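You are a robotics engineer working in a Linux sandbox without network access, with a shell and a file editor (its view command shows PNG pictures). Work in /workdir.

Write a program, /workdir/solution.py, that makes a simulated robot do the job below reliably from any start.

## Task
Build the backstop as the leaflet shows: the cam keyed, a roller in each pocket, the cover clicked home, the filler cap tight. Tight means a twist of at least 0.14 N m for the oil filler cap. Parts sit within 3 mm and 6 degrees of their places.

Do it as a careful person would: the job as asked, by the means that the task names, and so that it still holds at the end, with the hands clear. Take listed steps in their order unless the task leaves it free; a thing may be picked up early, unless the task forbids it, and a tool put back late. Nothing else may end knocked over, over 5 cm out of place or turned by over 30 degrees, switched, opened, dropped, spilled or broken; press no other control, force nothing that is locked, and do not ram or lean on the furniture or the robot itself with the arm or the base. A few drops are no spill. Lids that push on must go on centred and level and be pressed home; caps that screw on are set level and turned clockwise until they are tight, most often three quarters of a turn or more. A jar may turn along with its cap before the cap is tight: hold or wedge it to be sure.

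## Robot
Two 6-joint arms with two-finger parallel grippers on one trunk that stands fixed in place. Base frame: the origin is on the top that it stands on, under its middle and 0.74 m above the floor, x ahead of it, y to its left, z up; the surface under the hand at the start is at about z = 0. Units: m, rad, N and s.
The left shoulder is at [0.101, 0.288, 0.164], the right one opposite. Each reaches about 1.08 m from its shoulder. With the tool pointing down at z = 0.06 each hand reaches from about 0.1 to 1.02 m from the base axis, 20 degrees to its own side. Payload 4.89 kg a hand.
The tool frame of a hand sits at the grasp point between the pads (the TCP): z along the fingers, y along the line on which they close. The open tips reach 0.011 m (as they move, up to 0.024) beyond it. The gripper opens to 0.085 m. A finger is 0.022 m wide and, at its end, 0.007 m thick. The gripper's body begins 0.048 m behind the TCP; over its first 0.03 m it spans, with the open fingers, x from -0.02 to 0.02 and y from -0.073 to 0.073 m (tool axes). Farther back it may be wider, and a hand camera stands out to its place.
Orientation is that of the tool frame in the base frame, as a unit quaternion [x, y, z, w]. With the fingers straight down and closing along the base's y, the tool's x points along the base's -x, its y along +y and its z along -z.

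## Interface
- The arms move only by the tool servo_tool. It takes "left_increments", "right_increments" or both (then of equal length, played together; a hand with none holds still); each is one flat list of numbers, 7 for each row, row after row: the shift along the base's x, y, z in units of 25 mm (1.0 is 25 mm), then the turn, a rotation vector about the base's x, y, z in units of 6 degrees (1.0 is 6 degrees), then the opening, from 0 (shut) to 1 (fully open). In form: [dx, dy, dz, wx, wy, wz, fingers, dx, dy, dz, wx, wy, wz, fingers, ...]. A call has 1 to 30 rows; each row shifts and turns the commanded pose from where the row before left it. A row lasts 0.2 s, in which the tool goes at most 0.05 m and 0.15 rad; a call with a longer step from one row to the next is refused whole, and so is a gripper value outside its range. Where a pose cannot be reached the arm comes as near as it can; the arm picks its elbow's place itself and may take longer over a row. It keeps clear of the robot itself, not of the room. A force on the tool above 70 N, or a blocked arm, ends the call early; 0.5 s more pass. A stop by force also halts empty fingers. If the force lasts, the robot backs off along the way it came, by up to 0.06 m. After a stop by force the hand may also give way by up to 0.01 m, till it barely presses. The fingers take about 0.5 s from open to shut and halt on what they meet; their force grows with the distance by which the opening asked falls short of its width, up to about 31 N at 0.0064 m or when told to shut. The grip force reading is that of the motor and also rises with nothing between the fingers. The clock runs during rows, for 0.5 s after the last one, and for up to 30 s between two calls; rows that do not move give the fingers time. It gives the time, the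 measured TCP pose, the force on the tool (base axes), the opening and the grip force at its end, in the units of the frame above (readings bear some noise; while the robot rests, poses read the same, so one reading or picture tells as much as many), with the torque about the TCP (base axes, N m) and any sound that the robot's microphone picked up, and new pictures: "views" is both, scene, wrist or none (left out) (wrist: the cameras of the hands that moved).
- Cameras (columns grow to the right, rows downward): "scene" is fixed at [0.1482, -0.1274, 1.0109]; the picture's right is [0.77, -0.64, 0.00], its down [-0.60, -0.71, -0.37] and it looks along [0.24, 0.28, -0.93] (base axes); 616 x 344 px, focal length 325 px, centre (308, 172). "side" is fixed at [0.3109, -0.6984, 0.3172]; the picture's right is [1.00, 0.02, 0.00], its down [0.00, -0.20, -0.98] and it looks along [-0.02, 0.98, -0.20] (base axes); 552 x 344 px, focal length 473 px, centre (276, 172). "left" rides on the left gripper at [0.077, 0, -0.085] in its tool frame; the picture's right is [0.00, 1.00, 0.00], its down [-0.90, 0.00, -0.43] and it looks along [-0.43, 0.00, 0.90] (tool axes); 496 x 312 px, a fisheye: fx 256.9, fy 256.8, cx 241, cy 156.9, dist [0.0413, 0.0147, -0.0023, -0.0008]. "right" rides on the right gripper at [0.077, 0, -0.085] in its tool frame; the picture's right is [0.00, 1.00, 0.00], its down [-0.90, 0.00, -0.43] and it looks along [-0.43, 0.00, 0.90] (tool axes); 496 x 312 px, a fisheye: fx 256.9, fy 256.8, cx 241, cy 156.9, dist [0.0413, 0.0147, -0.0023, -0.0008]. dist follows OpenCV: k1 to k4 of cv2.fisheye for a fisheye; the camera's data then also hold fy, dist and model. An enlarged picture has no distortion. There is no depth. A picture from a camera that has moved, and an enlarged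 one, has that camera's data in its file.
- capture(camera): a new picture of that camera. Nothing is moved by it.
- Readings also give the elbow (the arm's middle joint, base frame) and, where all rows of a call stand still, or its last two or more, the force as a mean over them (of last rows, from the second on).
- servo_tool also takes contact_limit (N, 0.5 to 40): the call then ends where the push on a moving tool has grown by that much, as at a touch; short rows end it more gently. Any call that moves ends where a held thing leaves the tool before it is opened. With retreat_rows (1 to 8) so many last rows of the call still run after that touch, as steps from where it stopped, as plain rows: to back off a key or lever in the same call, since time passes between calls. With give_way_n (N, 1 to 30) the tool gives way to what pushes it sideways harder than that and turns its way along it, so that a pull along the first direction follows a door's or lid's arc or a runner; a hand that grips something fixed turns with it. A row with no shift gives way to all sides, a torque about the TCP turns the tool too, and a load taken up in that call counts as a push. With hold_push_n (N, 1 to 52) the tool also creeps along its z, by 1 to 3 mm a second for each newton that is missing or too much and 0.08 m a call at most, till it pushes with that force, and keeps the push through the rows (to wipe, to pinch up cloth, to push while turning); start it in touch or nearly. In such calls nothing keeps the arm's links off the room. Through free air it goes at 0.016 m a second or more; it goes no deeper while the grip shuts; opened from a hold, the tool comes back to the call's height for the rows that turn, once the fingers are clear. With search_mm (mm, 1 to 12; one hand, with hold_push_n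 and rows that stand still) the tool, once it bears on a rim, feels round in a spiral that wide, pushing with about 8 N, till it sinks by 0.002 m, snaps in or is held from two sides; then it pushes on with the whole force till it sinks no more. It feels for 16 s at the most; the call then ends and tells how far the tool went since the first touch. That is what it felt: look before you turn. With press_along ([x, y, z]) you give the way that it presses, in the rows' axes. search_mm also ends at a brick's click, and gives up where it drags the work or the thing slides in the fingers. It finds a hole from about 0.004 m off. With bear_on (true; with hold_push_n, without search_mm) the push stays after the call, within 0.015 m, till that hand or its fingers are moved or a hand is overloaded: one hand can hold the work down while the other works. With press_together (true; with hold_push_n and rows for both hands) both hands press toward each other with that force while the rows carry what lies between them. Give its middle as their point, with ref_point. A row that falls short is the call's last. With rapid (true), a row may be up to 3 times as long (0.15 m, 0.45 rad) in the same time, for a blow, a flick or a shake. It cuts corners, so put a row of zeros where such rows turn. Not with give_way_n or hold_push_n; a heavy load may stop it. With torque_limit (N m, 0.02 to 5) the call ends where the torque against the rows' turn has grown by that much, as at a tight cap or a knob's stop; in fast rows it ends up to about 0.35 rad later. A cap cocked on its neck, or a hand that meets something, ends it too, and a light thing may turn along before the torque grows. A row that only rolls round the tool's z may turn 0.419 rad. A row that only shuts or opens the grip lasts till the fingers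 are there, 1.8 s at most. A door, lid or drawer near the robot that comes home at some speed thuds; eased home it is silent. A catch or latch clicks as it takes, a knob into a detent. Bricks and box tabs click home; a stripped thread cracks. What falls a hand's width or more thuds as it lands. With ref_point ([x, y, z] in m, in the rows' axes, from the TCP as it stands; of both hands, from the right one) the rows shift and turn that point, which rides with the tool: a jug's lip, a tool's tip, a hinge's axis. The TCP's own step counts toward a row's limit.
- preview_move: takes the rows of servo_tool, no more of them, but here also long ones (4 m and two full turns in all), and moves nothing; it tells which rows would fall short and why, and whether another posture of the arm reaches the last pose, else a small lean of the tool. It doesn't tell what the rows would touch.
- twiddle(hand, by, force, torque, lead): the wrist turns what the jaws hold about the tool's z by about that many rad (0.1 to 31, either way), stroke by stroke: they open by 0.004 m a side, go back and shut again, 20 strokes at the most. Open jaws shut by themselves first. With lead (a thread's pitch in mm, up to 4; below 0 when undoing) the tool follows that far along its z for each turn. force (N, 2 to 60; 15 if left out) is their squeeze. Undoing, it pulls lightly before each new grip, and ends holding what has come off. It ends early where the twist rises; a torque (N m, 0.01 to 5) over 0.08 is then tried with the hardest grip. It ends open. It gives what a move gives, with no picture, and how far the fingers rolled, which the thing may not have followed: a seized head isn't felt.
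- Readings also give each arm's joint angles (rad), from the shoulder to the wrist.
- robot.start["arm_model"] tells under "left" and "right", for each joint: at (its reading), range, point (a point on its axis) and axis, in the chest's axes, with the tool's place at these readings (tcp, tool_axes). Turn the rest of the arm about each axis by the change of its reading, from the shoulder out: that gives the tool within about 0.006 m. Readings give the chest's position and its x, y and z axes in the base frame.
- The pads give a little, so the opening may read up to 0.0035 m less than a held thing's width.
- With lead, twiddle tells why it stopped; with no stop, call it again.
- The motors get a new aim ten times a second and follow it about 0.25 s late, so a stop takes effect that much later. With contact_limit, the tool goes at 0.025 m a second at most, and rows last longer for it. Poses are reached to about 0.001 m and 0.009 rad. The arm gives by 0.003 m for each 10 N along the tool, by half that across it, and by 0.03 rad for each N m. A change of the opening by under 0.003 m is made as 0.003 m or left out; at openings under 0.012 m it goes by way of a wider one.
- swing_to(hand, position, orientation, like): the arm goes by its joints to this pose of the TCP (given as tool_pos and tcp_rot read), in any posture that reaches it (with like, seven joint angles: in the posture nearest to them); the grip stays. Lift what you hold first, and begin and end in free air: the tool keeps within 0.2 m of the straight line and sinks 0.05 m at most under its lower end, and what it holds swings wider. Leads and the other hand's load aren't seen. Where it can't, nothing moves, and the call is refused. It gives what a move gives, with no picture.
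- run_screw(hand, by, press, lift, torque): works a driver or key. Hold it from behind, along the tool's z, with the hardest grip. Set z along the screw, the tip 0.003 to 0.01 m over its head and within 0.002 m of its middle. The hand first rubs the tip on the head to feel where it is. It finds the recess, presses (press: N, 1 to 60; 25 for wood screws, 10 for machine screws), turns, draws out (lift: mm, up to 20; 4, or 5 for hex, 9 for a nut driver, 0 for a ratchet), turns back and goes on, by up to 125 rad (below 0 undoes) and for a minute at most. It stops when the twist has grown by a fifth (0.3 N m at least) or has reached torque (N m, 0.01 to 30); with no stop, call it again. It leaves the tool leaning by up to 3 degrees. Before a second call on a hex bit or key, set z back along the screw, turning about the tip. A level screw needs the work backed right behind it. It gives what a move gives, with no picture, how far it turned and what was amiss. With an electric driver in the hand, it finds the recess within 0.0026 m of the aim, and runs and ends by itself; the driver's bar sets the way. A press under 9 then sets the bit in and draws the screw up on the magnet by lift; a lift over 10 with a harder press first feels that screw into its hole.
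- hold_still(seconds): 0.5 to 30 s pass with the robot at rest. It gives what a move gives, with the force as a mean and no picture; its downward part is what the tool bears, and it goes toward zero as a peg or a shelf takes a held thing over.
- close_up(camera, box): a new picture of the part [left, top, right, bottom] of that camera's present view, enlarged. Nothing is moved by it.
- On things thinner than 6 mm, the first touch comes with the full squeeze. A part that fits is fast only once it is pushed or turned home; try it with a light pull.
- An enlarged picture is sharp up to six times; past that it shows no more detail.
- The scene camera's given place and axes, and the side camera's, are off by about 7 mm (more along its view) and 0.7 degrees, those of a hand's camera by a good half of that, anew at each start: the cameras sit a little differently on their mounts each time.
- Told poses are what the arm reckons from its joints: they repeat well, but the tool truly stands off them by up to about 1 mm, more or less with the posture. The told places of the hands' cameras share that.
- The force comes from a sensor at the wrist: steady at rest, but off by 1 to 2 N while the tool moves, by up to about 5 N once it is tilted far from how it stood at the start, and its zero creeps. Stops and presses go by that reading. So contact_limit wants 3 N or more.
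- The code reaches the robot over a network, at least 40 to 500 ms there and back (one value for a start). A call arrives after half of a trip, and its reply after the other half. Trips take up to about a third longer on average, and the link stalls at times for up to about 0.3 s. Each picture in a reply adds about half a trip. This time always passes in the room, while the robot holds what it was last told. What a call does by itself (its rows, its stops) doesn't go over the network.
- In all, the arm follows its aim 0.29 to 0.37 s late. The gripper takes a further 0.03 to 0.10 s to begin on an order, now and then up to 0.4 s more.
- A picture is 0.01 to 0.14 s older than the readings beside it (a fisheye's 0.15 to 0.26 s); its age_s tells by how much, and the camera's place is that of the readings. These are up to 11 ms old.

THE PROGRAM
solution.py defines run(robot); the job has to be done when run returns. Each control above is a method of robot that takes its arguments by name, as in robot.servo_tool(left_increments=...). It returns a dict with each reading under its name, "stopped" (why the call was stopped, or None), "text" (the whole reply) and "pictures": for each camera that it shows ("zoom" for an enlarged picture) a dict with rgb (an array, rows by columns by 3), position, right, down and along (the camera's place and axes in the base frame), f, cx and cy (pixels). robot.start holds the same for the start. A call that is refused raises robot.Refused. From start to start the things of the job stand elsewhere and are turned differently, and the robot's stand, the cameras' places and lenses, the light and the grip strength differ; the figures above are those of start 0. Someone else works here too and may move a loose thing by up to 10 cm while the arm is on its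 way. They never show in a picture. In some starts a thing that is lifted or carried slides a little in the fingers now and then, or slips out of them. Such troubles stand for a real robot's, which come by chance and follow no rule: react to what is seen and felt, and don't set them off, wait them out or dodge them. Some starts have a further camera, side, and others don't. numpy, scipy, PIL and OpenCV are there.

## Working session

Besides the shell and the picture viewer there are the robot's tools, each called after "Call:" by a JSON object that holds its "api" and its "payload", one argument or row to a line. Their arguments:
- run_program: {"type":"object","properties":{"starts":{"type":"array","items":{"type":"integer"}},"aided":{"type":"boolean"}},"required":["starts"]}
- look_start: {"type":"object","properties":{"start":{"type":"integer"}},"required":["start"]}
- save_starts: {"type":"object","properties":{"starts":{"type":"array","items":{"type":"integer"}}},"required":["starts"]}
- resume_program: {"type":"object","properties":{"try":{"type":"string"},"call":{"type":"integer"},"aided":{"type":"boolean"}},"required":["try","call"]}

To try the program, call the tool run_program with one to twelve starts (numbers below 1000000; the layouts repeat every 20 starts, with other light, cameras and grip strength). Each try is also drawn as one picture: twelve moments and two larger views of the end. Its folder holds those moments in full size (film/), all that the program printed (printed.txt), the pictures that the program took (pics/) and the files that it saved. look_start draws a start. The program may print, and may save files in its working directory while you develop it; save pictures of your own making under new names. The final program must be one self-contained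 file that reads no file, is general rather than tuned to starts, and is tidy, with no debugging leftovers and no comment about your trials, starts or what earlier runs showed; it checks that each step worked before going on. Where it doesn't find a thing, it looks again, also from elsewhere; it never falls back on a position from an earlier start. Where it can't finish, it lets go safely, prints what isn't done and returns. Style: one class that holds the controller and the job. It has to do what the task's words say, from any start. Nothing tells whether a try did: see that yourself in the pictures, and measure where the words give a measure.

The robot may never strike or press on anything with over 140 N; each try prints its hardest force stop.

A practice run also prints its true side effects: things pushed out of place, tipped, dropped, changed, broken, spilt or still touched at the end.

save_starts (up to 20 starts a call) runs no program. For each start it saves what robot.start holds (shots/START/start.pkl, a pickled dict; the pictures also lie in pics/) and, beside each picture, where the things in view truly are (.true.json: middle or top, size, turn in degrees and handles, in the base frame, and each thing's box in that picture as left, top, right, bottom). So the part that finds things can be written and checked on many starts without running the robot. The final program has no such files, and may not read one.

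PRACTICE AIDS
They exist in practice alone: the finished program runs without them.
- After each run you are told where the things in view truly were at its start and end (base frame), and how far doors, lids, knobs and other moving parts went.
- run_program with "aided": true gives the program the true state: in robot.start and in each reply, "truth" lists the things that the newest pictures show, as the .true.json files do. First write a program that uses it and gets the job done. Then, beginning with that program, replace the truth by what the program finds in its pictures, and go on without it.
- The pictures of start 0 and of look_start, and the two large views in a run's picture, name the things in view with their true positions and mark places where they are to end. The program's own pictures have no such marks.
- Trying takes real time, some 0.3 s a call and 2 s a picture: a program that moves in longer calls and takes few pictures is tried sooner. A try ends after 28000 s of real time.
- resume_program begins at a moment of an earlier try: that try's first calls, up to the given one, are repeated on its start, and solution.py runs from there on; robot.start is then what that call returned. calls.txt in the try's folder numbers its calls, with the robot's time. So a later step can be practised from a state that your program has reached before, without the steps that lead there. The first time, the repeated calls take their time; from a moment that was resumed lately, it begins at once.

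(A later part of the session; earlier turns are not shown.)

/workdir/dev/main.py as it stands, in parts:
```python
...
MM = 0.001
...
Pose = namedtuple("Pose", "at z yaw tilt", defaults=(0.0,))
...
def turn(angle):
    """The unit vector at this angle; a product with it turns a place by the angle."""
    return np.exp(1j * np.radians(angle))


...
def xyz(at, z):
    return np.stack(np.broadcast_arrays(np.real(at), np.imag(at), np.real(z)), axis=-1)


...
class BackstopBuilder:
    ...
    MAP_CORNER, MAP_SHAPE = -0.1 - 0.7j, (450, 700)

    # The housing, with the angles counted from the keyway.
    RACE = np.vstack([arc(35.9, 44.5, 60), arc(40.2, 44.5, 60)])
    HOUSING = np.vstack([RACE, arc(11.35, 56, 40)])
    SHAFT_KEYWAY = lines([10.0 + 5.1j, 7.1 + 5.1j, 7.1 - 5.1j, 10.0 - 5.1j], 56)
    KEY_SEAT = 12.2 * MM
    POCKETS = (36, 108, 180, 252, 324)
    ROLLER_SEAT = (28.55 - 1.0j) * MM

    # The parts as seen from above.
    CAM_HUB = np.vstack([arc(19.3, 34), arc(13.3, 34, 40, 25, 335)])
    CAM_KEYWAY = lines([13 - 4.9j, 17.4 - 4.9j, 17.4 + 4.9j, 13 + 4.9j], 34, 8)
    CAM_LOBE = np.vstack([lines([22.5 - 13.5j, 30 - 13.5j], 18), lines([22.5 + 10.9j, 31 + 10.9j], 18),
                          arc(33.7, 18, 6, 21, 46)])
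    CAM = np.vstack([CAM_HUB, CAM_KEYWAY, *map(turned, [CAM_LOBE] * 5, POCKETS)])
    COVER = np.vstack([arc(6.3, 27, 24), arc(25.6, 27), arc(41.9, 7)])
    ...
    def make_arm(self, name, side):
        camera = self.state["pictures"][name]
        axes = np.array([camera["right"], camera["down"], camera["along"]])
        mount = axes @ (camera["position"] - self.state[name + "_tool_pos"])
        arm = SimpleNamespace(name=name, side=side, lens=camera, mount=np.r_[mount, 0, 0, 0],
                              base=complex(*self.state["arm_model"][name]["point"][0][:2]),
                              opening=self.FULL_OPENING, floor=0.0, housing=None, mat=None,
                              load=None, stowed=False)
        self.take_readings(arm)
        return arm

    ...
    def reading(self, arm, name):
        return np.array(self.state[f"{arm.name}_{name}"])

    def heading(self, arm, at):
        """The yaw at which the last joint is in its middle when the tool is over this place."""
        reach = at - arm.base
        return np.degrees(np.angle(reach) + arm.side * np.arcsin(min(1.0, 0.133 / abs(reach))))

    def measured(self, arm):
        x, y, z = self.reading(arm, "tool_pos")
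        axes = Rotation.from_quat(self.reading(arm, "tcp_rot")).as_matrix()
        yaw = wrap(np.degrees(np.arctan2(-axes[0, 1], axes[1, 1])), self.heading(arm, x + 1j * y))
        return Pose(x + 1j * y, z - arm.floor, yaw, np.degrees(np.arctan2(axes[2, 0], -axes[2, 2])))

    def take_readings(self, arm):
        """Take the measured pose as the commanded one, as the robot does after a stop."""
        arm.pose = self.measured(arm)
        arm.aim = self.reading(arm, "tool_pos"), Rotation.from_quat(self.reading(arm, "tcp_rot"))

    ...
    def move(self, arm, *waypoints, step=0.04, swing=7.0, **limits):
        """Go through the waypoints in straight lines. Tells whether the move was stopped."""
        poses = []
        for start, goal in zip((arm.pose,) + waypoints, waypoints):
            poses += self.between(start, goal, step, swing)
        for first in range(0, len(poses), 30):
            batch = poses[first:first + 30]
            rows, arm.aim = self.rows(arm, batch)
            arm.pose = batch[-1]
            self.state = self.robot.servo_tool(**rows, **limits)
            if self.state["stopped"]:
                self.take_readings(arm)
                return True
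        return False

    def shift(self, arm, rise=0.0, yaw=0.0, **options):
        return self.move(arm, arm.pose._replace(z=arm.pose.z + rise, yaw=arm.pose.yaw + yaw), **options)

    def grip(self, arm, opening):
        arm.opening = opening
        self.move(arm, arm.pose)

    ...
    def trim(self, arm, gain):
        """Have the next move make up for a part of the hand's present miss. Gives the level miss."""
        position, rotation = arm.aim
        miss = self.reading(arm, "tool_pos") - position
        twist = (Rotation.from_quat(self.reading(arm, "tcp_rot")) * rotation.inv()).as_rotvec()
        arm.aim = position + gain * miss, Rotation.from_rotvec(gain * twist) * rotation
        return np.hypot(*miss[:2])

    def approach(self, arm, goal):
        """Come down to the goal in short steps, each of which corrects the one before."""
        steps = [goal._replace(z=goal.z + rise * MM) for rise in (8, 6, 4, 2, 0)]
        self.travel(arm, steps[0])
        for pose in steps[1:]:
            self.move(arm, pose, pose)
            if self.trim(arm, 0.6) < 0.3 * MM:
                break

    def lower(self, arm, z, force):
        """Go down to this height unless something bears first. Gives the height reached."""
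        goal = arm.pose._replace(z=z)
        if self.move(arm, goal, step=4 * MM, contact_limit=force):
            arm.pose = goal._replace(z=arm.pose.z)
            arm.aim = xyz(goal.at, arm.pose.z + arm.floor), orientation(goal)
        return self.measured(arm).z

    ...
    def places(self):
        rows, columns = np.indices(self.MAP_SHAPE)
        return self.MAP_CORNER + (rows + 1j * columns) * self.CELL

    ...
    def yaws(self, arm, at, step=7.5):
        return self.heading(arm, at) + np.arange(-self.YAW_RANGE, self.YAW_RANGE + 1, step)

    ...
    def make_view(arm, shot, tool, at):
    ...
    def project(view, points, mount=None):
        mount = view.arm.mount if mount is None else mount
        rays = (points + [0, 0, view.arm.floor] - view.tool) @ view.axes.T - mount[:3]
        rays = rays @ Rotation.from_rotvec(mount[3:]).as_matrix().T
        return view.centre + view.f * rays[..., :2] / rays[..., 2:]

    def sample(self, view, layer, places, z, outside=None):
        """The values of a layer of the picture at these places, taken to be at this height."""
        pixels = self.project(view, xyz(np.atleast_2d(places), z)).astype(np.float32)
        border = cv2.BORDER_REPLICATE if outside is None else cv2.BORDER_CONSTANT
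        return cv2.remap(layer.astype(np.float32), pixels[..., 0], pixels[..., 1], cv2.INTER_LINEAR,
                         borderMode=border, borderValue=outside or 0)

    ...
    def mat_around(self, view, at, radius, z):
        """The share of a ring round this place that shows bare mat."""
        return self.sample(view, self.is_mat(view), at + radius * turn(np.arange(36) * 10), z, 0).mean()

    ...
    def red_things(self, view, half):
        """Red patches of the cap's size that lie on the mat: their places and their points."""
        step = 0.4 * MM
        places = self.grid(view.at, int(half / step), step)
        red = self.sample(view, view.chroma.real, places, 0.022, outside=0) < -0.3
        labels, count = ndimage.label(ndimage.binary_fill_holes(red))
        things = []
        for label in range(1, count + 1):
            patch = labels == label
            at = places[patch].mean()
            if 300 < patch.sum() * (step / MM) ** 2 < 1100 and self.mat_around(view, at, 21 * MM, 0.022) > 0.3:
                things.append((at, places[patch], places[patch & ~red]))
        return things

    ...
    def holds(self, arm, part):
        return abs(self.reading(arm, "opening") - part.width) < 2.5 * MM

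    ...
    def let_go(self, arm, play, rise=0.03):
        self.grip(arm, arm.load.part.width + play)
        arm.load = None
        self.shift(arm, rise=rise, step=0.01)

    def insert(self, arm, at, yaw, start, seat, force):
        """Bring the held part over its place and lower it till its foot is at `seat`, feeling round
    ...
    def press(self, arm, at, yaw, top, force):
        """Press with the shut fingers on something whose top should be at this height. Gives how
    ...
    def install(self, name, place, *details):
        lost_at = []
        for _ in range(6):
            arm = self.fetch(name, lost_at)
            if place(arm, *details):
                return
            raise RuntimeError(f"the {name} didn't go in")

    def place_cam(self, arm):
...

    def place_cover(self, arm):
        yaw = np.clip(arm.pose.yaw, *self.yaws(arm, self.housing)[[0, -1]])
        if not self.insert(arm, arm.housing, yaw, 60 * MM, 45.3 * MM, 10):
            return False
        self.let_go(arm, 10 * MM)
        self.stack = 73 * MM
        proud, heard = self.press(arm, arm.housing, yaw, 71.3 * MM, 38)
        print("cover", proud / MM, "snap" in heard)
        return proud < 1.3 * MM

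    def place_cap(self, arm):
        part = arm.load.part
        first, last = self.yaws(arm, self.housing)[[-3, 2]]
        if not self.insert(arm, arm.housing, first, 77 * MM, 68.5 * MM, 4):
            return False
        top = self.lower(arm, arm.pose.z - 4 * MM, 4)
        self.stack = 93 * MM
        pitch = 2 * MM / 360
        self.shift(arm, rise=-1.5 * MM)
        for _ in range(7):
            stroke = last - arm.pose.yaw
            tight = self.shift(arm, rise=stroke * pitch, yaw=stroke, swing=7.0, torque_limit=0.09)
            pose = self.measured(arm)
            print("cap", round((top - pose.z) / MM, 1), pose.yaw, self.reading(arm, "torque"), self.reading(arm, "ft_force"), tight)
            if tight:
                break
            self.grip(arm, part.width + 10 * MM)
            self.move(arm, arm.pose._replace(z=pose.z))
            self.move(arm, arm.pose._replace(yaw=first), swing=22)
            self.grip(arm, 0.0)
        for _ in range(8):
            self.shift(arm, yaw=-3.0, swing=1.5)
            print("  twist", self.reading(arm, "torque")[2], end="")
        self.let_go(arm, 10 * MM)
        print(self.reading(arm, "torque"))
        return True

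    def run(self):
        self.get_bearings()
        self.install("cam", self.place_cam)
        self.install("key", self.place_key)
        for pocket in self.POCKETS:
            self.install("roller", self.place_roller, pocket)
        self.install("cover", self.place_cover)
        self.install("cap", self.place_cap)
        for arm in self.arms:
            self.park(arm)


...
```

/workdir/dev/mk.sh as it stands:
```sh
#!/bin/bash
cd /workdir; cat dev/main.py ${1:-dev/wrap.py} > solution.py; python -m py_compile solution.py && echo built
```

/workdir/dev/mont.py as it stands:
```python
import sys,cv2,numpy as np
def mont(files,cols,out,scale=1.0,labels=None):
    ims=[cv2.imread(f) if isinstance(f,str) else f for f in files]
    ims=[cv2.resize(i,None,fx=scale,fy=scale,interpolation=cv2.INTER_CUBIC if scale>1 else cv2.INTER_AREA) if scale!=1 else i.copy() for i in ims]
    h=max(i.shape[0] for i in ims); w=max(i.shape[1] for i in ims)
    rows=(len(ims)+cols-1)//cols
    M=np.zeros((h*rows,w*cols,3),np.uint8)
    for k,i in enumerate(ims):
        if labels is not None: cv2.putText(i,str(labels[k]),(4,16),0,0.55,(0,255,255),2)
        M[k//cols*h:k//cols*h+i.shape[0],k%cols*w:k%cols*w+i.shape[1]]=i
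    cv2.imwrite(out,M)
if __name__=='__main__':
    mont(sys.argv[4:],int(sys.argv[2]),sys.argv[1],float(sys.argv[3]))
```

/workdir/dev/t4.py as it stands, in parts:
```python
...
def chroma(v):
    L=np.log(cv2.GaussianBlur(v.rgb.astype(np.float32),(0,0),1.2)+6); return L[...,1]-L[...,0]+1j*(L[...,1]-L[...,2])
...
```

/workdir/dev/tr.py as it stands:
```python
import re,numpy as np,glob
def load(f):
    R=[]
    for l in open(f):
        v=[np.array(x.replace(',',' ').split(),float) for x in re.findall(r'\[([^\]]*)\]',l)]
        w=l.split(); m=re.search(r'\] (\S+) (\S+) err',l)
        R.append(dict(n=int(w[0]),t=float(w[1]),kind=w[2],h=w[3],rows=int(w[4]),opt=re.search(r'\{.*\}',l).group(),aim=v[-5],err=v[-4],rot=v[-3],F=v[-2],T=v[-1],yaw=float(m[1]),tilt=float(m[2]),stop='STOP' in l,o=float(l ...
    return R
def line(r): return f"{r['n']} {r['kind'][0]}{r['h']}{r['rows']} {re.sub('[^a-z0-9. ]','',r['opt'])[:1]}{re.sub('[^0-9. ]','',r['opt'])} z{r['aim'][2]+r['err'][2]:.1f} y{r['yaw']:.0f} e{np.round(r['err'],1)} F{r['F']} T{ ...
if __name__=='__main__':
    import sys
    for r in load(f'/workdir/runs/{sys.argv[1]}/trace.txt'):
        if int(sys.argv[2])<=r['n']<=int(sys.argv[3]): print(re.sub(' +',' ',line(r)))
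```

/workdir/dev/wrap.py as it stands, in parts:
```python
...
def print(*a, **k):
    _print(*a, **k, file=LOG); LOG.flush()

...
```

```bash
cd /workdir; python - <<'E'
s=open('dev/main.py').read()
def rep(a,b,new):
    global s
    i=s.index(a); j=s.index(b,i); s=s[:i]+new+s[j:]
rep('    def place_cover','    def run(self)','''    def place_cover(self, arm):
        yaw = np.clip(arm.pose.yaw, *self.yaws(arm, self.housing)[[0, -1]])
        if not self.insert(arm, arm.housing, yaw, 60 * MM, 45.3 * MM, 10):
            return False
        self.let_go(arm, 10 * MM)
        self.stack = 73 * MM
        proud, heard = self.press(arm, arm.housing, yaw, 71.3 * MM, 38)
        print("cover", proud / MM, "snap" in heard)
        return proud < 1.3 * MM

    def twist(self, arm):
        """The torque against a clockwise turn, at rest."""
        self.state = self.robot.hold_still(seconds=0.5)
        return self.reading(arm, "torque")[2]

    def place_cap(self, arm):
        part = arm.load.part
        first = self.heading(arm, self.housing) + 135
        if not self.insert(arm, arm.housing, first, 77 * MM, 68.5 * MM, 4):
            return False
        start = Pose(arm.housing, self.lower(arm, arm.pose.z - 4 * MM, 4) - 2.5 * MM, first)
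        self.stack = 93 * MM
        near_end = False
        for stroke in range(12):
            if stroke:
                self.grip(arm, part.width + 10 * MM)
                self.move(arm, arm.pose._replace(z=start.z + 6 * MM), start._replace(z=start.z + 6 * MM), swing=22)
                for rise in (3 * MM, 0):
                    self.trim(arm, 0.7)
                    self.move(arm, *[start._replace(z=start.z + rise)] * 2)
            zero = np.mean([self.twist(arm) for _ in range(3)])
            self.grip(arm, 0.0)
            self.shift(arm, rise=-2.7 * MM)
            top = self.measured(arm).z
            if near_end:
                twists = []
                for _ in range(7):
                    self.shift(arm, yaw=-4.0, swing=1.5)
                    twists.append(self.twist(arm) - zero)
                print("cap twists", np.round(twists, 2), round(zero, 3), self.reading(arm, "ft_force"))
                if np.mean(twists[-4:]) > 0.145:
                    break
                near_end = False
            else:
                near_end = self.shift(arm, yaw=-270, swing=9.1, torque_limit=0.07)
                near_end = near_end or self.twist(arm) - zero > 0.11
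                print("cap", round(top / MM, 1), round((top - self.measured(arm).z) / MM, 1), round(first - arm.pose.yaw), self.reading(arm, "torque"), self.reading(arm, "ft_force"))
        self.let_go(arm, 10 * MM)
        print("cap top", self.press(arm, arm.housing, arm.pose.yaw, 86.8 * MM, 30)[0] / MM)
        return True

''')
s=s.replace("ROLLER_SEAT = (28.55 - 1.0j) * MM","ROLLER_SEAT = (28.55 - 0.8j) * MM")
open('dev/main.py','w').write(s)
E
cat > dev/off2.py <<'E'
"""load debug-run views"""
import sys,pickle,glob,time; sys.path.insert(0,'/workdir/dev')
from main import *
from mont import mont
np.set_printoptions(precision=2,suppress=True,linewidth=200)
def load(run):
    run=run if run.startswith('/') else '/workdir/runs/'+run
    d=pickle.load(open(run+'/data.pkl','rb')); s=int(run.split('start')[-1])%20
    st=pickle.load(open(f'/workdir/shots/{s}/start.pkl','rb'))
    b=BackstopBuilder(SimpleNamespace(start=st)); A={a.name:a for a in b.arms}; views=[]
    for v in d['views']:
        a=A[v['hand']]
        if v['housing'] is not None: a.mount,a.floor,a.housing,a.mat=v['mount'],v['floor'],v['housing'],v['mat']; b.housing=v['housing']; b.keyway=v['keyway']
        w=b.make_view(a,v,np.array(v['tool_pos']),v['at']); w.tag=v['tag']; w.rgb=v['rgb']; w.raw=v; w.n=v['n']; views.append(w)
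    return b,views
def bgr(v): return cv2.cvtColor(v.rgb,cv2.COLOR_RGB2BGR)
def draw(b,v,outline,at,angle=0,im=None,col=(0,0,255)):
    im=bgr(v) if im is None else im
    for p in b.project(v,xyz(at+outline[:,0]*turn(angle),outline[:,2])): cv2.circle(im,tuple(np.rint(p*8).astype(int)),8,col,-1,shift=3)
    return im
E
cat > dev/t23.py <<'E'
from off2 import *
for run in ['020_start107','021_start21','021_start22','021_start43']:
    b,V=load(run); out=[]
    for v in V:
        if v.tag=='survey':
            for at,pts,let in b.red_things(v,0.2):
                out.append((complex(np.round(at,2)),round(float(np.median(b.sample(v,v.chroma.real,pts,0.022))),2),round(float(np.median(b.sample(v,v.chroma.imag,pts,0.022))),2),round(len(pts)*.16),round(abs(pts-at).max()*1000)))
    print(run,out)
b,V=load('021_start21'); S=[v for v in V if v.tag.startswith(('grasp','carry'))]
S=S[:7]+S[-4:]
mont([bgr(v) for v in S],4,'/tmp/a.png',0.75,[v.tag for v in S])
E
cd dev; python t23.py; ./mk.sh
```

```text
020_start107 [((0.53+0.39j), -0.34, 0.5, 431, 70), ((0.59+0.51j), -0.31, 0.48, 320, 33), ((0.34-0.05j), -0.88, 0.12, 922, 19), ((0.33-0.05j), -1.09, 0.19, 921, 19), ((0.33-0.06j), -0.73, 0.11, 833, 18), ((0.33-0.06j), -0.94, 0.15, 824, 17), ((0.33-0.06j), -0.79, 0.11, 797, 17), ((0.54+0.41j), -0.35, 0.55, 605, 100), ((0.33-0.06j), -0.84, 0.12, 745, 16)]
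021_start21 [((0.31-0.29j), -0.8, 0.05, 832, 18), ((0.31-0.28j), -0.87, 0.05, 457, 19), ((0.31-0.28j), -1.16, 0.11, 484, 18)]
021_start22 [((0.58+0.4j), -0.33, 0.55, 400, 69), ((0.37-0.18j), -0.97, 0.18, 919, 20), ((0.37-0.17j), -0.73, 0.12, 755, 16)]
021_start43 [((0.23-0.06j), -0.98, 0.13, 885, 19), ((0.23-0.07j), -0.65, 0.08, 732, 16)]
built
```

View /tmp/a.png

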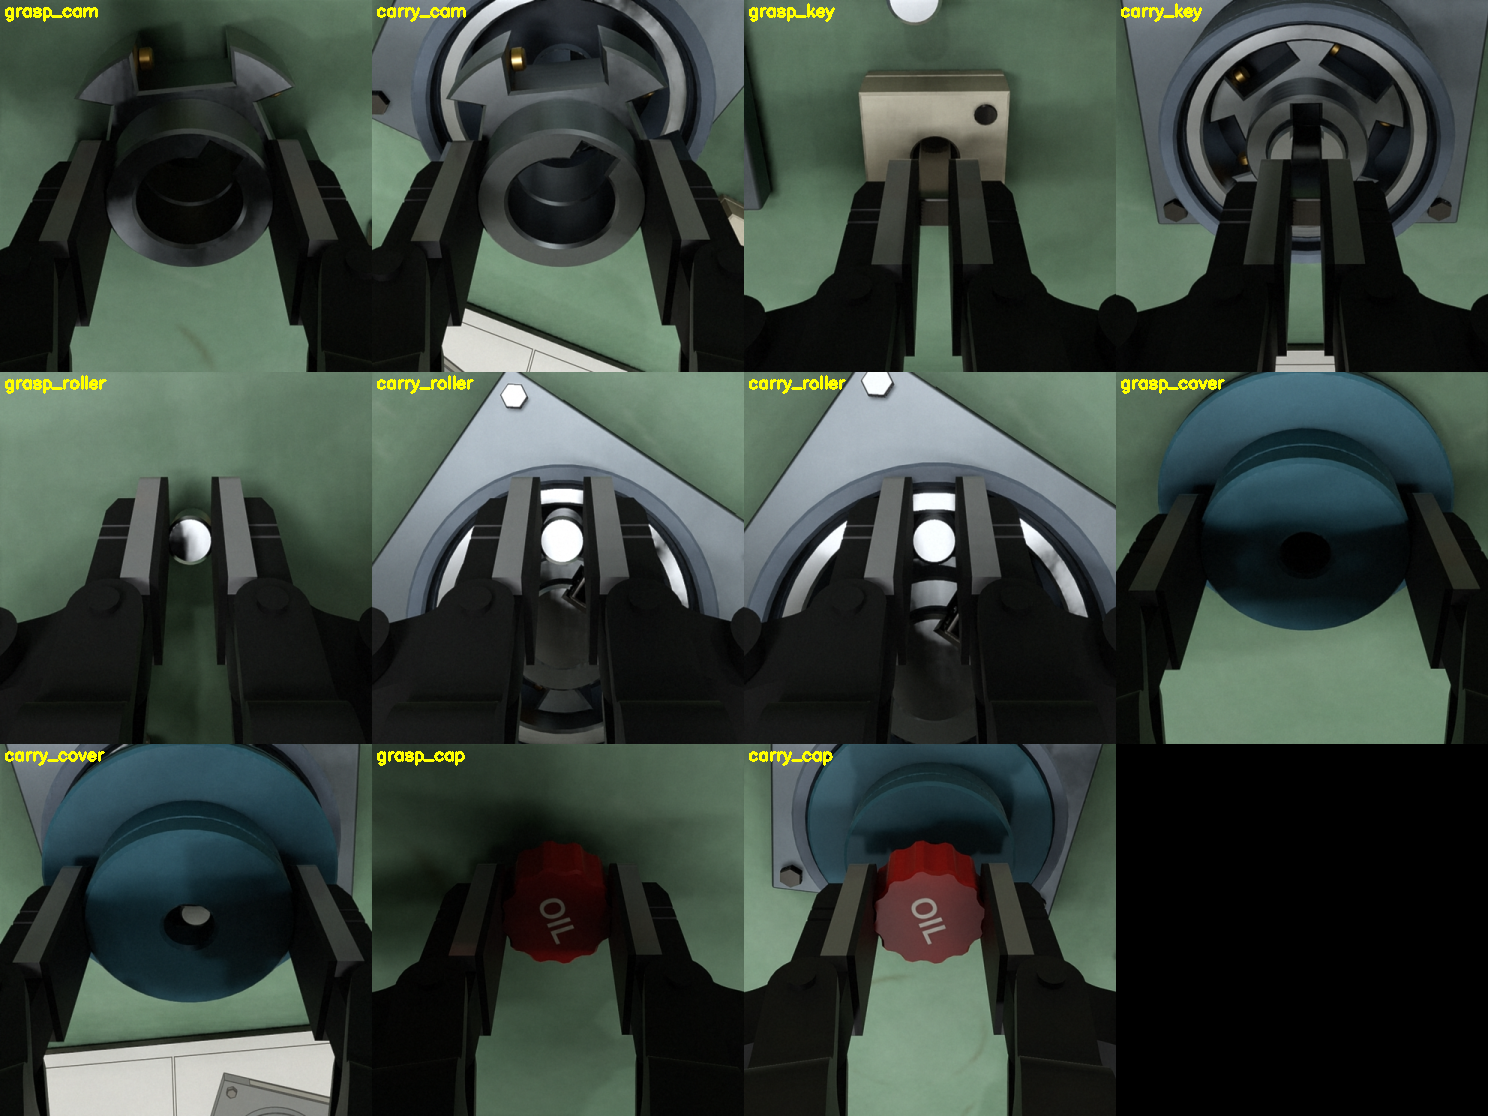

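```bash
cd /workdir; python - <<'E'
s=open('dev/main.py').read()
s=s.replace("""            if 300 < patch.sum() * (step / MM) ** 2 < 1100 and self.mat_around(view, at, 21 * MM, 0.022) > 0.3:
""","""            if (300 < patch.sum() * (step / MM) ** 2 < 1100 and abs(places[patch] - at).max() < 26 * MM
                    and self.mat_around(view, at, 21 * MM, 0.022) > 0.3):
""")
s=s.replace("""            raise RuntimeError(f"the {name} didn't go in")
""","""            if arm.load and not self.holds(arm, arm.load.part):
                arm.load = None
                lost_at.append(arm.lost)
                continue
            raise RuntimeError(f"the {name} didn't go in")
""")
s=s.replace("""            if self.state["stopped"]:
                self.take_readings(arm)
""","""            if self.state["stopped"]:
                self.take_readings(arm)
                arm.lost = arm.pose.at
""").replace("load=None, stowed=False)","load=None, stowed=False, lost=None)")
s=s.replace("""        for pose in steps[1:]:
            self.move(arm, pose, pose)
""","""        if arm.load and not self.holds(arm, arm.load.part):
            return
        for pose in steps[1:]:
            self.move(arm, pose, pose)
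""")
open('dev/main.py','w').write(s)
E
dev/mk.sh
```

```text
built
```

Call:
{"api": "run_program", "payload": {
  "starts": [204,205,206,210,211,212,213,214,215,216],
  "aided": true
}}

```text
start 204: the program ran to its end; ended at 731 s after 470 calls; force stops 0; side effects: none; picture: runs/023_start204/film.png
truly, at the start (base frame, m): star cam middle [0.239, 0.173, 0.017], turned -65.0 degrees; black shaft key middle [0.43, 0.215, 0.022], turned -90.0 degrees; clutch roller middle [0.24, 0.027, 0.013], turned 75.0 degrees; clutch roller middle [0.368, 0.223, 0.013], turned -61.0 degrees; clutch roller middle [0.294, -0.066, 0.013], turned -34.0 degrees; clutch roller middle [0.464, -0.238, 0.013], turned 34.0 degrees; clutch roller middle [0.404, -0.015, 0.013], turned -174.0 degrees; backstop cover middle [0.271, 0.412, 0.014], turned 88.0 degrees; oil filler cap middle [0.42, -0.185, 0.012], turned -62.0 degrees; backstop leaflet middle [0.584, 0.085, 0.133], turned -88.0 degrees; masking tape middle [0.64, -0.305, 0.013], turned -90.0 degrees; wire brush middle [0.66, 0.495, 0.02], turned -110.0 degrees
truly, at the end (base frame, m): star cam middle [0.389, 0.095, 0.035], turned -90.0 degrees; black shaft key middle [0.378, 0.095, 0.042], turned 1.0 degrees; clutch roller middle [0.398, 0.067, 0.031], turned 144.0 degrees; clutch roller middle [0.366, 0.079, 0.031], turned -21.0 degrees; clutch roller middle [0.4, 0.122, 0.031], turned -143.0 degrees; clutch roller middle [0.367, 0.112, 0.031], turned 88.0 degrees; clutch roller middle [0.419, 0.094, 0.031], turned 71.0 degrees; backstop cover middle [0.39, 0.095, 0.058], turned 95.0 degrees; oil filler cap middle [0.39, 0.095, 0.075], turned 124.0 degrees; wire brush middle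 [0.66, 0.495, 0.02], turned -110.0 degrees

start 205: the program ran to its end; ended at 640 s after 412 calls; force stops 0; side effects: none; picture: runs/023_start205/film.png
truly, at the start (base frame, m): star cam middle [0.233, 0.162, 0.017], turned 81.0 degrees; black shaft key middle [0.43, 0.215, 0.022], turned -90.0 degrees; clutch roller middle [0.525, 0.0, 0.013], turned -102.0 degrees; clutch roller middle [0.526, 0.048, 0.013], turned 119.0 degrees; clutch roller middle [0.153, -0.218, 0.013], turned -131.0 degrees; clutch roller middle [0.347, -0.043, 0.013], turned -43.0 degrees; clutch roller middle [0.4, -0.006, 0.013], turned -7.0 degrees; backstop cover middle [0.352, 0.3, 0.014], turned 147.0 degrees; oil filler cap middle [0.226, 0.035, 0.012], turned 29.0 degrees; masking tape middle [0.64, -0.305, 0.013], turned -90.0 degrees; backstop leaflet middle [0.662, 0.135, 0.133], turned -90.0 degrees; wire brush middle [0.66, 0.495, 0.02], turned -110.0 degrees
truly, at the end (base frame, m): star cam middle [0.389, 0.095, 0.035], turned -90.0 degrees; black shaft key middle [0.377, 0.095, 0.042], turned -180.0 degrees; clutch roller middle [0.399, 0.067, 0.031], turned -34.0 degrees; clutch roller middle [0.365, 0.08, 0.031], turned 162.0 degrees; clutch roller middle [0.399, 0.123, 0.031], turned 127.0 degrees; clutch roller middle [0.367, 0.113, 0.031], turned 110.0 degrees; clutch roller middle [0.418, 0.094, 0.031], turned -144.0 degrees; backstop cover middle [0.39, 0.095, 0.058], turned 147.0 degrees; oil filler cap middle [0.179, 0.091, 0.012], turned 32.0 degrees; backstop leaflet middle [0.664, 0.135, 0.133], turned -90.0 degrees
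y", line 753, in stand_up
    raise RuntimeError("tipped part")
RuntimeError: tipped part

start 206: the program ran to its end; ended at 772 s after 451 calls; force stops 0; side effects: none; picture: runs/023_start206/film.png
truly, at the start (base frame, m): star cam middle [0.352, 0.269, 0.017], turned -56.0 degrees; black shaft key middle [0.43, 0.215, 0.022], turned -90.0 degrees; clutch roller middle [0.386, 0.192, 0.013], turned 123.0 degrees; clutch roller middle [0.359, -0.298, 0.013], turned -15.0 degrees; clutch roller middle [0.51, 0.137, 0.013], turned -158.0 degrees; clutch roller middle [0.24, -0.199, 0.013], turned -53.0 degrees; clutch roller middle [0.487, 0.077, 0.013], turned 141.0 degrees; backstop cover middle [0.474, 0.356, 0.014], turned 161.0 degrees; oil filler cap middle [0.209, 0.172, 0.012], turned 13.0 degrees; backstop leaflet middle [0.641, 0.063, 0.133], turned -89.0 degrees; wire brush middle [0.66, 0.495, 0.02], turned -110.0 degrees; masking tape middle [0.64, -0.305, 0.013], turned -90.0 degrees
truly, at the end (base frame, m): star cam middle [0.389, 0.095, 0.035], turned -90.0 degrees; black shaft key middle [0.377, 0.095, 0.042], turned -180.0 degrees; clutch roller middle [0.367, 0.079, 0.031], turned 115.0 degrees; clutch roller middle [0.367, 0.112, 0.031], turned 46.0 degrees; clutch roller middle [0.398, 0.067, 0.031], turned -61.0 degrees; clutch roller middle [0.399, 0.122, 0.031], turned -162.0 degrees; clutch roller middle [0.418, 0.093, 0.031], turned -121.0 degrees; backstop cover middle [0.39, 0.095, 0.058], turned 157.0 degrees; oil filler cap middle [0.39, 0.095, 0.075], turned 114.0 degrees; wire brush middle [0.66, 0.495, 0.02], turned -110.0 degrees

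start 210: the program ran to its end; ended at 799 s after 456 calls; force stops 0; side effects: none; picture: runs/023_start210/film.png
truly, at the start (base frame, m): star cam middle [0.375, -0.009, 0.017], turned 45.0 degrees; black shaft key middle [0.43, 0.215, 0.022], turned -90.0 degrees; clutch roller middle [0.226, 0.198, 0.013], turned 123.0 degrees; clutch roller middle [0.482, -0.201, 0.013], turned 50.0 degrees; clutch roller middle [0.307, 0.2, 0.013], turned -89.0 degrees; clutch roller middle [0.481, 0.052, 0.013], turned 174.0 degrees; clutch roller middle [0.272, -0.108, 0.013], turned 127.0 degrees; backstop cover middle [0.497, 0.402, 0.014], turned 127.0 degrees; oil filler cap middle [0.259, 0.137, 0.012], turned -170.0 degrees; backstop leaflet middle [0.618, 0.088, 0.133], turned -88.0 degrees; wire brush middle [0.66, 0.495, 0.02], turned -110.0 degrees; masking tape middle [0.64, -0.305, 0.013], turned -90.0 degrees
truly, at the end (base frame, m): star cam middle [0.39, 0.095, 0.035], turned -90.0 degrees; black shaft key middle [0.378, 0.095, 0.042], turned -89.0 degrees; clutch roller middle [0.398, 0.068, 0.031], turned -174.0 degrees; clutch roller middle [0.368, 0.112, 0.031], turned 112.0 degrees; clutch roller middle [0.366, 0.079, 0.031], turned -59.0 degrees; clutch roller middle [0.419, 0.094, 0.031], turned -18.0 degrees; clutch roller middle [0.4, 0.122, 0.031], turned -145.0 degrees; backstop cover middle [0.39, 0.095, 0.058], turned 125.0 degrees; oil filler cap middle [0.39, 0.095, 0.075], turned -70.0 degrees; wire brush middle [0.66, 0.495, 0.02], turned -110.0 degrees

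start 211: the program ran to its end; ended at 494 s after 334 calls; force stops 0; side effects: none; picture: runs/023_start211/film.png
truly, at the start (base frame, m): star cam middle [0.218, 0.168, 0.017], turned 46.0 degrees; black shaft key middle [0.38, 0.165, 0.022], turned -90.0 degrees; clutch roller middle [0.368, 0.194, 0.013], turned -27.0 degrees; clutch roller middle [0.367, -0.167, 0.013], turned -55.0 degrees; clutch roller middle [0.32, -0.204, 0.013], turned -13.0 degrees; clutch roller middle [0.426, -0.206, 0.013], turned 30.0 degrees; backstop cover middle [0.28, 0.309, 0.014], turned 152.0 degrees; oil filler cap middle [0.455, -0.122, 0.012], turned 130.0 degrees; backstop leaflet middle [0.605, 0.036, 0.133], turned -87.0 degrees; masking tape middle [0.59, -0.355, 0.013], turned -90.0 degrees; wire brush middle [0.61, 0.445, 0.02], turned -110.0 degrees
truly, at the end (base frame, m): star cam middle [0.339, 0.045, 0.035], turned -90.0 degrees; black shaft key middle [0.327, 0.045, 0.042], turned -91.0 degrees; clutch roller middle [0.316, 0.028, 0.031], turned 72.0 degrees; clutch roller middle [0.348, 0.017, 0.031], turned 118.0 degrees; clutch roller middle [0.368, 0.044, 0.031], turned 164.0 degrees; clutch roller middle [0.414, -0.162, 0.006], turned 103.0 degrees; clutch roller middle [0.157, -0.119, 0.006], turned 17.0 degrees; backstop cover middle [0.28, 0.309, 0.014], turned 152.0 degrees; oil filler cap middle [0.463, -0.122, 0.012], turned 112.0 degrees
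y", line 753, in stand_up
    raise RuntimeError("tipped part")
RuntimeError: tipped part

start 212: the program ran to its end; ended at 727 s after 450 calls; force stops 0; side effects: none; picture: runs/023_start212/film.png
truly, at the start (base frame, m): star cam middle [0.257, 0.216, 0.017], turned -175.0 degrees; black shaft key middle [0.38, 0.165, 0.022], turned -90.0 degrees; clutch roller middle [0.185, -0.186, 0.013], turned 164.0 degrees; clutch roller middle [0.218, 0.092, 0.013], turned -68.0 degrees; clutch roller middle [0.172, 0.044, 0.013], turned -37.0 degrees; clutch roller middle [0.462, 0.07, 0.013], turned -86.0 degrees; clutch roller middle [0.197, -0.099, 0.013], turned -3.0 degrees; backstop cover middle [0.351, 0.346, 0.014], turned -50.0 degrees; oil filler cap middle [0.375, -0.2, 0.012], turned -21.0 degrees; masking tape middle [0.59, -0.355, 0.013], turned -90.0 degrees; backstop leaflet middle [0.603, 0.013, 0.133], turned -86.0 degrees; wire brush middle [0.61, 0.445, 0.02], turned -110.0 degrees
truly, at the end (base frame, m): star cam middle [0.339, 0.045, 0.035], turned -90.0 degrees; black shaft key middle [0.327, 0.045, 0.042], turned -90.0 degrees; clutch roller middle [0.318, 0.063, 0.031], turned 178.0 degrees; clutch roller middle [0.316, 0.029, 0.031], turned -43.0 degrees; clutch roller middle [0.369, 0.044, 0.031], turned 55.0 degrees; clutch roller middle [0.348, 0.018, 0.031], turned -18.0 degrees; clutch roller middle [0.35, 0.072, 0.031], turned -119.0 degrees; backstop cover middle [0.34, 0.045, 0.058], turned -56.0 degrees; oil filler cap middle [0.34, 0.045, 0.075], turned 148.0 degrees; wire brush middle [0.61, 0.445, 0.02], turned -110.0 degrees; masking tape middle [0.59, -0.355, 0.013], turned -90.0 degrees

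start 213: the program ran to its end; ended at 485 s after 332 calls; force stops 0; side effects: none; picture: runs/023_start213/film.png
truly, at the start (base frame, m): star cam middle [0.34, 0.238, 0.017], turned 89.0 degrees; black shaft key middle [0.43, 0.215, 0.022], turned -90.0 degrees; clutch roller middle [0.136, -0.165, 0.013], turned -41.0 degrees; clutch roller middle [0.51, 0.214, 0.013], turned -138.0 degrees; clutch roller middle [0.436, -0.199, 0.013], turned 89.0 degrees; clutch roller middle [0.38, -0.224, 0.013], turned 161.0 degrees; clutch roller middle [0.221, -0.057, 0.013], turned 17.0 degrees; backstop cover middle [0.454, 0.306, 0.014], turned -102.0 degrees; oil filler cap middle [0.484, -0.101, 0.012], turned 99.0 degrees; masking tape middle [0.64, -0.305, 0.013], turned -90.0 degrees; backstop leaflet middle [0.649, 0.036, 0.133], turned -87.0 degrees; wire brush middle [0.66, 0.495, 0.02], turned -110.0 degrees
truly, at the end (base frame, m): star cam middle [0.389, 0.095, 0.035], turned -90.0 degrees; black shaft key middle [0.377, 0.095, 0.042], turned -180.0 degrees; clutch roller middle [0.398, 0.068, 0.031], turned 30.0 degrees; clutch roller middle [0.51, 0.214, 0.013], turned -138.0 degrees; clutch roller middle [0.419, 0.094, 0.031], turned 164.0 degrees; clutch roller middle [0.385, -0.067, 0.006], turned 37.0 degrees; clutch roller middle [0.366, 0.079, 0.031], turned 45.0 degrees; backstop cover middle [0.454, 0.306, 0.014], turned -102.0 degrees; oil filler cap middle [0.484, -0.101, 0.012], turned 99.0 degrees; backstop leaflet middle [0.652, 0.036, 0.133], turned -87.0 degrees; masking tape middle [0.64, -0.305, 0.013], turned -90.0 degrees
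y", line 753, in stand_up
    raise RuntimeError("tipped part")
RuntimeError: tipped part

start 214: the program ran to its end; ended at 620 s after 437 calls; force stops 0; side effects: none; picture: runs/023_start214/film.png
truly, at the start (base frame, m): star cam middle [0.228, -0.012, 0.017], turned 92.0 degrees; black shaft key middle [0.43, 0.215, 0.022], turned -90.0 degrees; clutch roller middle [0.277, -0.24, 0.013], turned -113.0 degrees; clutch roller middle [0.477, -0.146, 0.013], turned 18.0 degrees; clutch roller middle [0.232, -0.222, 0.013], turned -69.0 degrees; clutch roller middle [0.497, 0.015, 0.013], turned -57.0 degrees; clutch roller middle [0.492, 0.095, 0.013], turned -144.0 degrees; backstop cover middle [0.454, 0.339, 0.014], turned -152.0 degrees; oil filler cap middle [0.41, -0.211, 0.012], turned 46.0 degrees; backstop leaflet middle [0.659, 0.062, 0.133], turned -91.0 degrees; masking tape middle [0.64, -0.305, 0.013], turned -90.0 degrees; wire brush middle [0.66, 0.495, 0.02], turned -110.0 degrees
truly, at the end (base frame, m): star cam middle [0.389, 0.095, 0.035], turned -90.0 degrees; black shaft key middle [0.377, 0.095, 0.042], turned -90.0 degrees; clutch roller middle [0.367, 0.112, 0.031], turned -165.0 degrees; clutch roller middle [0.418, 0.094, 0.031], turned -153.0 degrees; clutch roller middle [0.399, 0.122, 0.031], turned 65.0 degrees; clutch roller middle [0.398, 0.068, 0.031], turned 13.0 degrees; clutch roller middle [0.367, 0.079, 0.031], turned -107.0 degrees; backstop cover middle [0.39, 0.095, 0.058], turned -156.0 degrees; oil filler cap middle [0.39, 0.095, 0.075], turned -140.0 degrees; wire brush middle [0.66, 0.495, 0.02], turned -110.0 degrees

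start 215: the program ran to its end; ended at 807 s after 505 calls; force stops 0; side effects: none; picture: runs/023_start215/film.png
truly, at the start (base frame, m): star cam middle [0.166, 0.188, 0.017], turned 174.0 degrees; black shaft key middle [0.38, 0.115, 0.022], turned -90.0 degrees; clutch roller middle [0.209, -0.019, 0.013], turned -167.0 degrees; clutch roller middle [0.217, 0.119, 0.013], turned 172.0 degrees; clutch roller middle [0.211, 0.084, 0.013], turned 154.0 degrees; clutch roller middle [0.234, -0.087, 0.013], turned -24.0 degrees; clutch roller middle [0.41, -0.118, 0.013], turned -2.0 degrees; backstop cover middle [0.344, 0.204, 0.014], turned -60.0 degrees; oil filler cap middle [0.158, -0.194, 0.012], turned -40.0 degrees; backstop leaflet middle [0.571, 0.022, 0.133], turned -82.0 degrees; wire brush middle [0.61, 0.395, 0.02], turned -110.0 degrees; masking tape middle [0.59, -0.405, 0.013], turned -90.0 degrees
truly, at the end (base frame, m): star cam middle [0.339, -0.005, 0.035], turned -90.0 degrees; black shaft key middle [0.327, -0.005, 0.042], turned -90.0 degrees; clutch roller middle [0.369, -0.006, 0.031], turned 12.0 degrees; clutch roller middle [0.316, -0.021, 0.031], turned 156.0 degrees; clutch roller middle [0.348, -0.033, 0.031], turned -132.0 degrees; clutch roller middle [0.349, 0.022, 0.031], turned 43.0 degrees; clutch roller middle [0.317, 0.012, 0.031], turned 68.0 degrees; backstop cover middle [0.34, -0.005, 0.058], turned -99.0 degrees; oil filler cap middle [0.34, -0.005, 0.075], turned 7.0 degrees; masking tape middle [0.59, -0.405, 0.013], turned -90.0 degrees; wire brush middle [0.61, 0.395, 0.02], turned -110.0 degrees

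start 216: the program ran to its end; ended at 696 s after 461 calls; force stops 0; side effects: none; picture: runs/023_start216/film.png
truly, at the start (base frame, m): star cam middle [0.168, -0.01, 0.017], turned -56.0 degrees; black shaft key middle [0.38, 0.165, 0.022], turned -90.0 degrees; clutch roller middle [0.315, -0.158, 0.013], turned 150.0 degrees; clutch roller middle [0.24, 0.027, 0.013], turned -28.0 degrees; clutch roller middle [0.17, 0.115, 0.013], turned 118.0 degrees; clutch roller middle [0.446, -0.111, 0.013], turned -169.0 degrees; clutch roller middle [0.206, -0.142, 0.013], turned 177.0 degrees; backstop cover middle [0.212, 0.284, 0.014], turned 8.0 degrees; oil filler cap middle [0.414, 0.179, 0.012], turned 79.0 degrees; masking tape middle [0.59, -0.355, 0.013], turned -90.0 degrees; wire brush middle [0.61, 0.445, 0.02], turned -110.0 degrees; backstop leaflet middle [0.582, 0.044, 0.133], turned -87.0 degrees
truly, at the end (base frame, m): star cam middle [0.339, 0.045, 0.035], turned -90.0 degrees; black shaft key middle [0.327, 0.045, 0.042], turned -90.0 degrees; clutch roller middle [0.318, 0.064, 0.031], turned 113.0 degrees; clutch roller middle [0.348, 0.017, 0.031], turned 48.0 degrees; clutch roller middle [0.316, 0.029, 0.031], turned 150.0 degrees; clutch roller middle [0.369, 0.044, 0.031], turned 11.0 degrees; clutch roller middle [0.35, 0.072, 0.031], turned -109.0 degrees; backstop cover middle [0.34, 0.045, 0.058], turned 3.0 degrees; oil filler cap middle [0.34, 0.045, 0.075], turned 155.0 degrees; wire brush middle [0.61, 0.445, 0.02], turned -110.0 degrees; masking tape middle [0.59, -0.355, 0.013], turned -90.0 degrees
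```

```bash
cd /workdir; for s in 204 206 210 212 214 215 216; do f=runs/023_start$s/log.txt; echo "== $s $(grep -E '^cap (twists|top)|pop|crack|thud|left the|None|False' $f | grep -v 'install' | cut -c1-110 | tr '\n' ';' | sed 's/  */ /g' | cut -c1-520)"; done; for s in 205 211 213; do echo "== $s"; grep -vE "^roller|^pocket|install|^  File|^    " runs/023_start$s/log.txt | tail -13 | head -9 | cut -c1-130; done
```

```text
== 204  [318] 455.7 STOP servo_tool: stopped in row 9 (right hand): the held thing left the tool; the commanded pos;[319] t=457 insert False z 102.7 open 0.0 F [-0.7 1.3 -0.6];cap twists [0.14 0.16 0.15 0.17 0.17 0.17 0.17] 0.007 [ 0.3 -0.5 6.3];cap top -0.3124691125870188;
== 206 [97] t=177 pick cam None yaw -88 open 0.0538;[102] t=183 inspect left cam (210.0,174.0) -> None;cap twists [0.12 0.15 0.17 0.18 0.18 0.17 0.17] 0.007 [-0.3 1.2 7.5];cap top 0.47096272642767334;
== 210 [122] t=226 inspect right key (420.0,-67.0) -> None; [328] 560.2 STOP servo_tool: stopped in row 9 (left hand): the held thing left the tool; the commanded pose;[329] t=562 insert False z 102.3 open 0.0 F [-0.4 0.7 0.1];cap twists [0.12 0.16 0.17 0.15 0.18 0.17 0.18] -0.007 [-3. 1.1 7.4];cap top -0.6243591670449383;
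== 212 cap twists [0.05 0.05 0.04 0.05 0.02 0.07 0.05] -0.01 [-1.6 -1.5 7.4];cap twists [0.18 0.19 0.2 0.21 0.19 0.21 0.19] -0.017 [-0.7 0.2 7.5];cap top -0.5033534751913843;
== 214 cap twists [0.09 0.19 0.05 0.13 0.17 0.17 0.17] 0.03 [-1.2 -1.7 7.7];cap top -0.5874442433146526;
== 215 [118] t=200 inspect right key (372.0,-165.0) -> None; [446] heard: pop;cap twists [0.14 0.17 0.11 0.13 0.12 0.13 0.13] -0.01 [-0.2 1.2 6. ];cap twists [0.17 0.17 0.16 0.16 0.15 0.18 0.17] -0.013 [-1.1 1.8 9.3];cap top -0.06800919578044129;
== 216 cap twists [0.11 0.15 0.18 0.17 0.18 0.18 0.19] 0.007 [-1.5 1.7 8.5];cap top -0.2635695941447386;
== 205
[346] t=543 insert True z 70.6 open 0.012 F [-1.1  0.7  0.2]
[363] t=571 inspect left cover (351.0,301.0) -> ('(351.5,300.2)', 0.0, 0.0, 0.0)
[374] t=586 pick cover True yaw -7 open 0.0528
[382] t=597 insert True z 78.3 open 0.0528 F [-0.1 -1.  -0.4]
   [388] heard: snap
cover -0.6946960126725799 True
[394] t=614 inspect left cap (226.0,37.8) -> ('(225.9,35.2)', 0.0, 0.0, 0.0)
[402] t=626 pick cap None yaw -13 open 0.0416
[412] t=639 inspect left cap (181.9,89.1) -> ('(180.7,90.1)', -54.1, 41.0, 0.0)
== 211
[234] t=334 inspect right roller (321.0,-205.0) -> ('(320.0,-204.2)', 0.0, 0.0, 0.0)
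[244] t=349 pick roller True yaw 7 open 0.012
[252] t=363 insert True z 70.4 open 0.012 F [ 0.3 -0.9 -0.7]
[265] t=376 inspect right roller (426.0,-207.0) -> ('(426.0,-206.4)', 0.0, 0.0, 0.0)
[276] t=389 pick roller True yaw 152 open 0.0115
   [278] 393.4 STOP servo_tool: stopped in row 20 (right hand): the held thing left the tool; the commanded pose is now th
[279] t=394 insert False z 115.2 open 0.0 F [ 1.  -1.1 -0.6]
[286] t=407 inspect left roller (46.1,11.8) -> None
[334] t=494 inspect right roller (159.0,-118.0) -> ('(157.5,-118.7)', -73.3, 90.0, 0.0)
== 213
[243] t=341 insert True z 70.3 open 0.0122 F [1.9 1.2 1. ]
[256] t=355 inspect right roller (380.0,-225.0) -> ('(379.9,-223.8)', 0.0, 0.0, 0.0)
[264] t=365 pick roller True yaw 151 open 0.0115
   [266] 371.3 STOP servo_tool: stopped in row 27 (right hand): the held thing left the tool; the commanded pose is now th
[267] t=372 insert False z 114.9 open 0.0 F [ 0.9 -1.2 -1. ]
[274] t=384 inspect left roller (351.0,263.8) -> None
[279] t=389 inspect left roller (345.3,209.2) -> None
[289] t=400 inspect left roller (459.3,64.0) -> None
[332] t=484 inspect right roller (385.2,-66.6) -> ('(385.4,-66.9)', -52.6, 90.0, 0.0)
```

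```bash
cd /workdir; for s in 204 210; do grep -A5 -B2 "left the tool" runs/023_start$s/log.txt | cut -c1-110; done; python dev/tr.py 023_start215 436 452 | cut -c1-130; cat > dev/t24.py <<'E'
from off2 import *
ims=[];lab=[]
for run,n0,n1 in (('023_start205',394,412),('023_start204',310,335),('023_start211',270,279),('023_start213',258,267)):
    b,V=load(run)
    for v in V:
        if n0<=v.n<=n1 and v.tag!='survey': ims.append(bgr(v)); lab.append(f'{run[-3:]} {v.n} {v.tag}')
mont(ims[:10],5,'/tmp/a.png',0.6,lab)
E
cd dev; python t24.py
```

```text
[309] t=442 inspect right cover (270.0,412.0) -> ('(271.1,411.8)', 0.0, 0.0, 0.0)
[317] t=453 pick cover True yaw -33 open 0.0528
   [318] 455.7 STOP servo_tool: stopped in row 9 (right hand): the held thing left the tool; the commanded pos
[319] t=457 insert False z 102.7 open 0.0 F [-0.7  1.3 -0.6]
[337] t=499 inspect right cover (295.9,331.9) -> ('(295.3,331.0)', 0.0, 0.0, 0.0)
[346] t=511 pick cover True yaw -7 open 0.0528
[363] t=534 insert True z 80.5 open 0.0528 F [-1.7  0.4 -0.2]
   [369] heard: snap
[316] t=540 inspect left cover (496.0,404.0) -> ('(496.4,402.9)', 0.0, 0.0, 0.0)
[327] t=558 pick cover True yaw 5 open 0.0528
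   [328] 560.2 STOP servo_tool: stopped in row 9 (left hand): the held thing left the tool; the commanded pose
[329] t=562 insert False z 102.3 open 0.0 F [-0.4  0.7  0.1]
[339] t=576 inspect left cover (471.5,328.9) -> ('(471.5,328.8)', 0.0, 0.0, 0.0)
[347] t=590 pick cover True yaw 11 open 0.0528
[352] t=600 insert True z 79.1 open 0.0528 F [-0.2 -0.2  0.4]
   [358] heard: snap
436 sl1 z102.4 y94 e[ 0.1 -0.4 0.2] F[-0.3 0.1 1.3] T[-0.03 0.09 0. ] o28.8
437 sl1 z102.4 y94 e[ 0.2 -0.4 2.9] F[-1.4 1.7 8.5] T[0.01 0.15 0. ] o28.8
438 sl30 t 0.07 z101.1 y-176 e[ 0.2 -0. 1.6] F[0.4 0.2 0.9] T[-0.05 0.07 -0.14] o28.8 STOP
439 sl1 z101.0 y-161 e[ 0. 0. -0.1] F[0.4 0.3 0.4] T[-0.03 0.05 -0.02] o39.6
440 sl13 z108.5 y94 e[ 0.2 -0. 0.3] F[0.5 0.6 0. ] T[-0.08 0.07 -0.03] o39.6
441 sl2 z105.1 y94 e[ 0.4 -0. -0.1] F[ 0.9 0.3 -0.4] T[-0.03 0.14 -0.02] o39.6
442 sl2 z101.7 y94 e[ 0. 0.2 -0.5] F[ 1. -0.2 0. ] T[ 0.04 0.14 -0.01] o39.6
443 hl0 s 0.5 z101.8 y94 e[ 0. 0.1 -0.4] F[ 1.1 -0.3 0. ] T[0.05 0.17 0. ] o39.6
444 hl0 s 0.5 z101.8 y94 e[ 0. 0.1 -0.4] F[0.8 0. 0. ] T[ 0.01 0.11 -0.02] o39.6
445 hl0 s 0.5 z101.8 y94 e[ 0. 0.1 -0.4] F[0.8 0. 0. ] T[ 0.01 0.11 -0.01] o39.6
446 sl1 z101.8 y94 e[-0.3 0.2 -0.4] F[ 1.4 -0.1 0. ] T[ 0.04 0.15 -0.02] o29.5
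447 sl1 z101.7 y94 e[-0.3 0.2 2.2] F[0.2 1. 5.4] T[ 0.06 0.19 -0.02] o29.5
448 sl3 z101.7 y90 e[-0.1 0.1 2.2] F[-0.9 1.7 8.1] T[0.03 0.13 0.14] o29.5
449 hl0 s 0.5 z101.7 y90 e[-0.1 0.1 2.2] F[-0.9 1.9 8.1] T[-0.01 0.12 0.13] o29.5
450 sl3 z101.7 y86 e[-0.1 0.1 2.2] F[-0.6 2. 8. ] T[-0.01 0.18 0.18] o29.5
451 hl0 s 0.5 z101.7 y86 e[-0.1 0.1 2.2] F[-0.5 2.1 8.2] T[-0.02 0.19 0.16] o29.5
452 sl3 z101.7 y82 e[-0.1 -0. 2.2] F[-0.4 1.2 6. ] T[0. 0.09 0.1 ] o29.5
```

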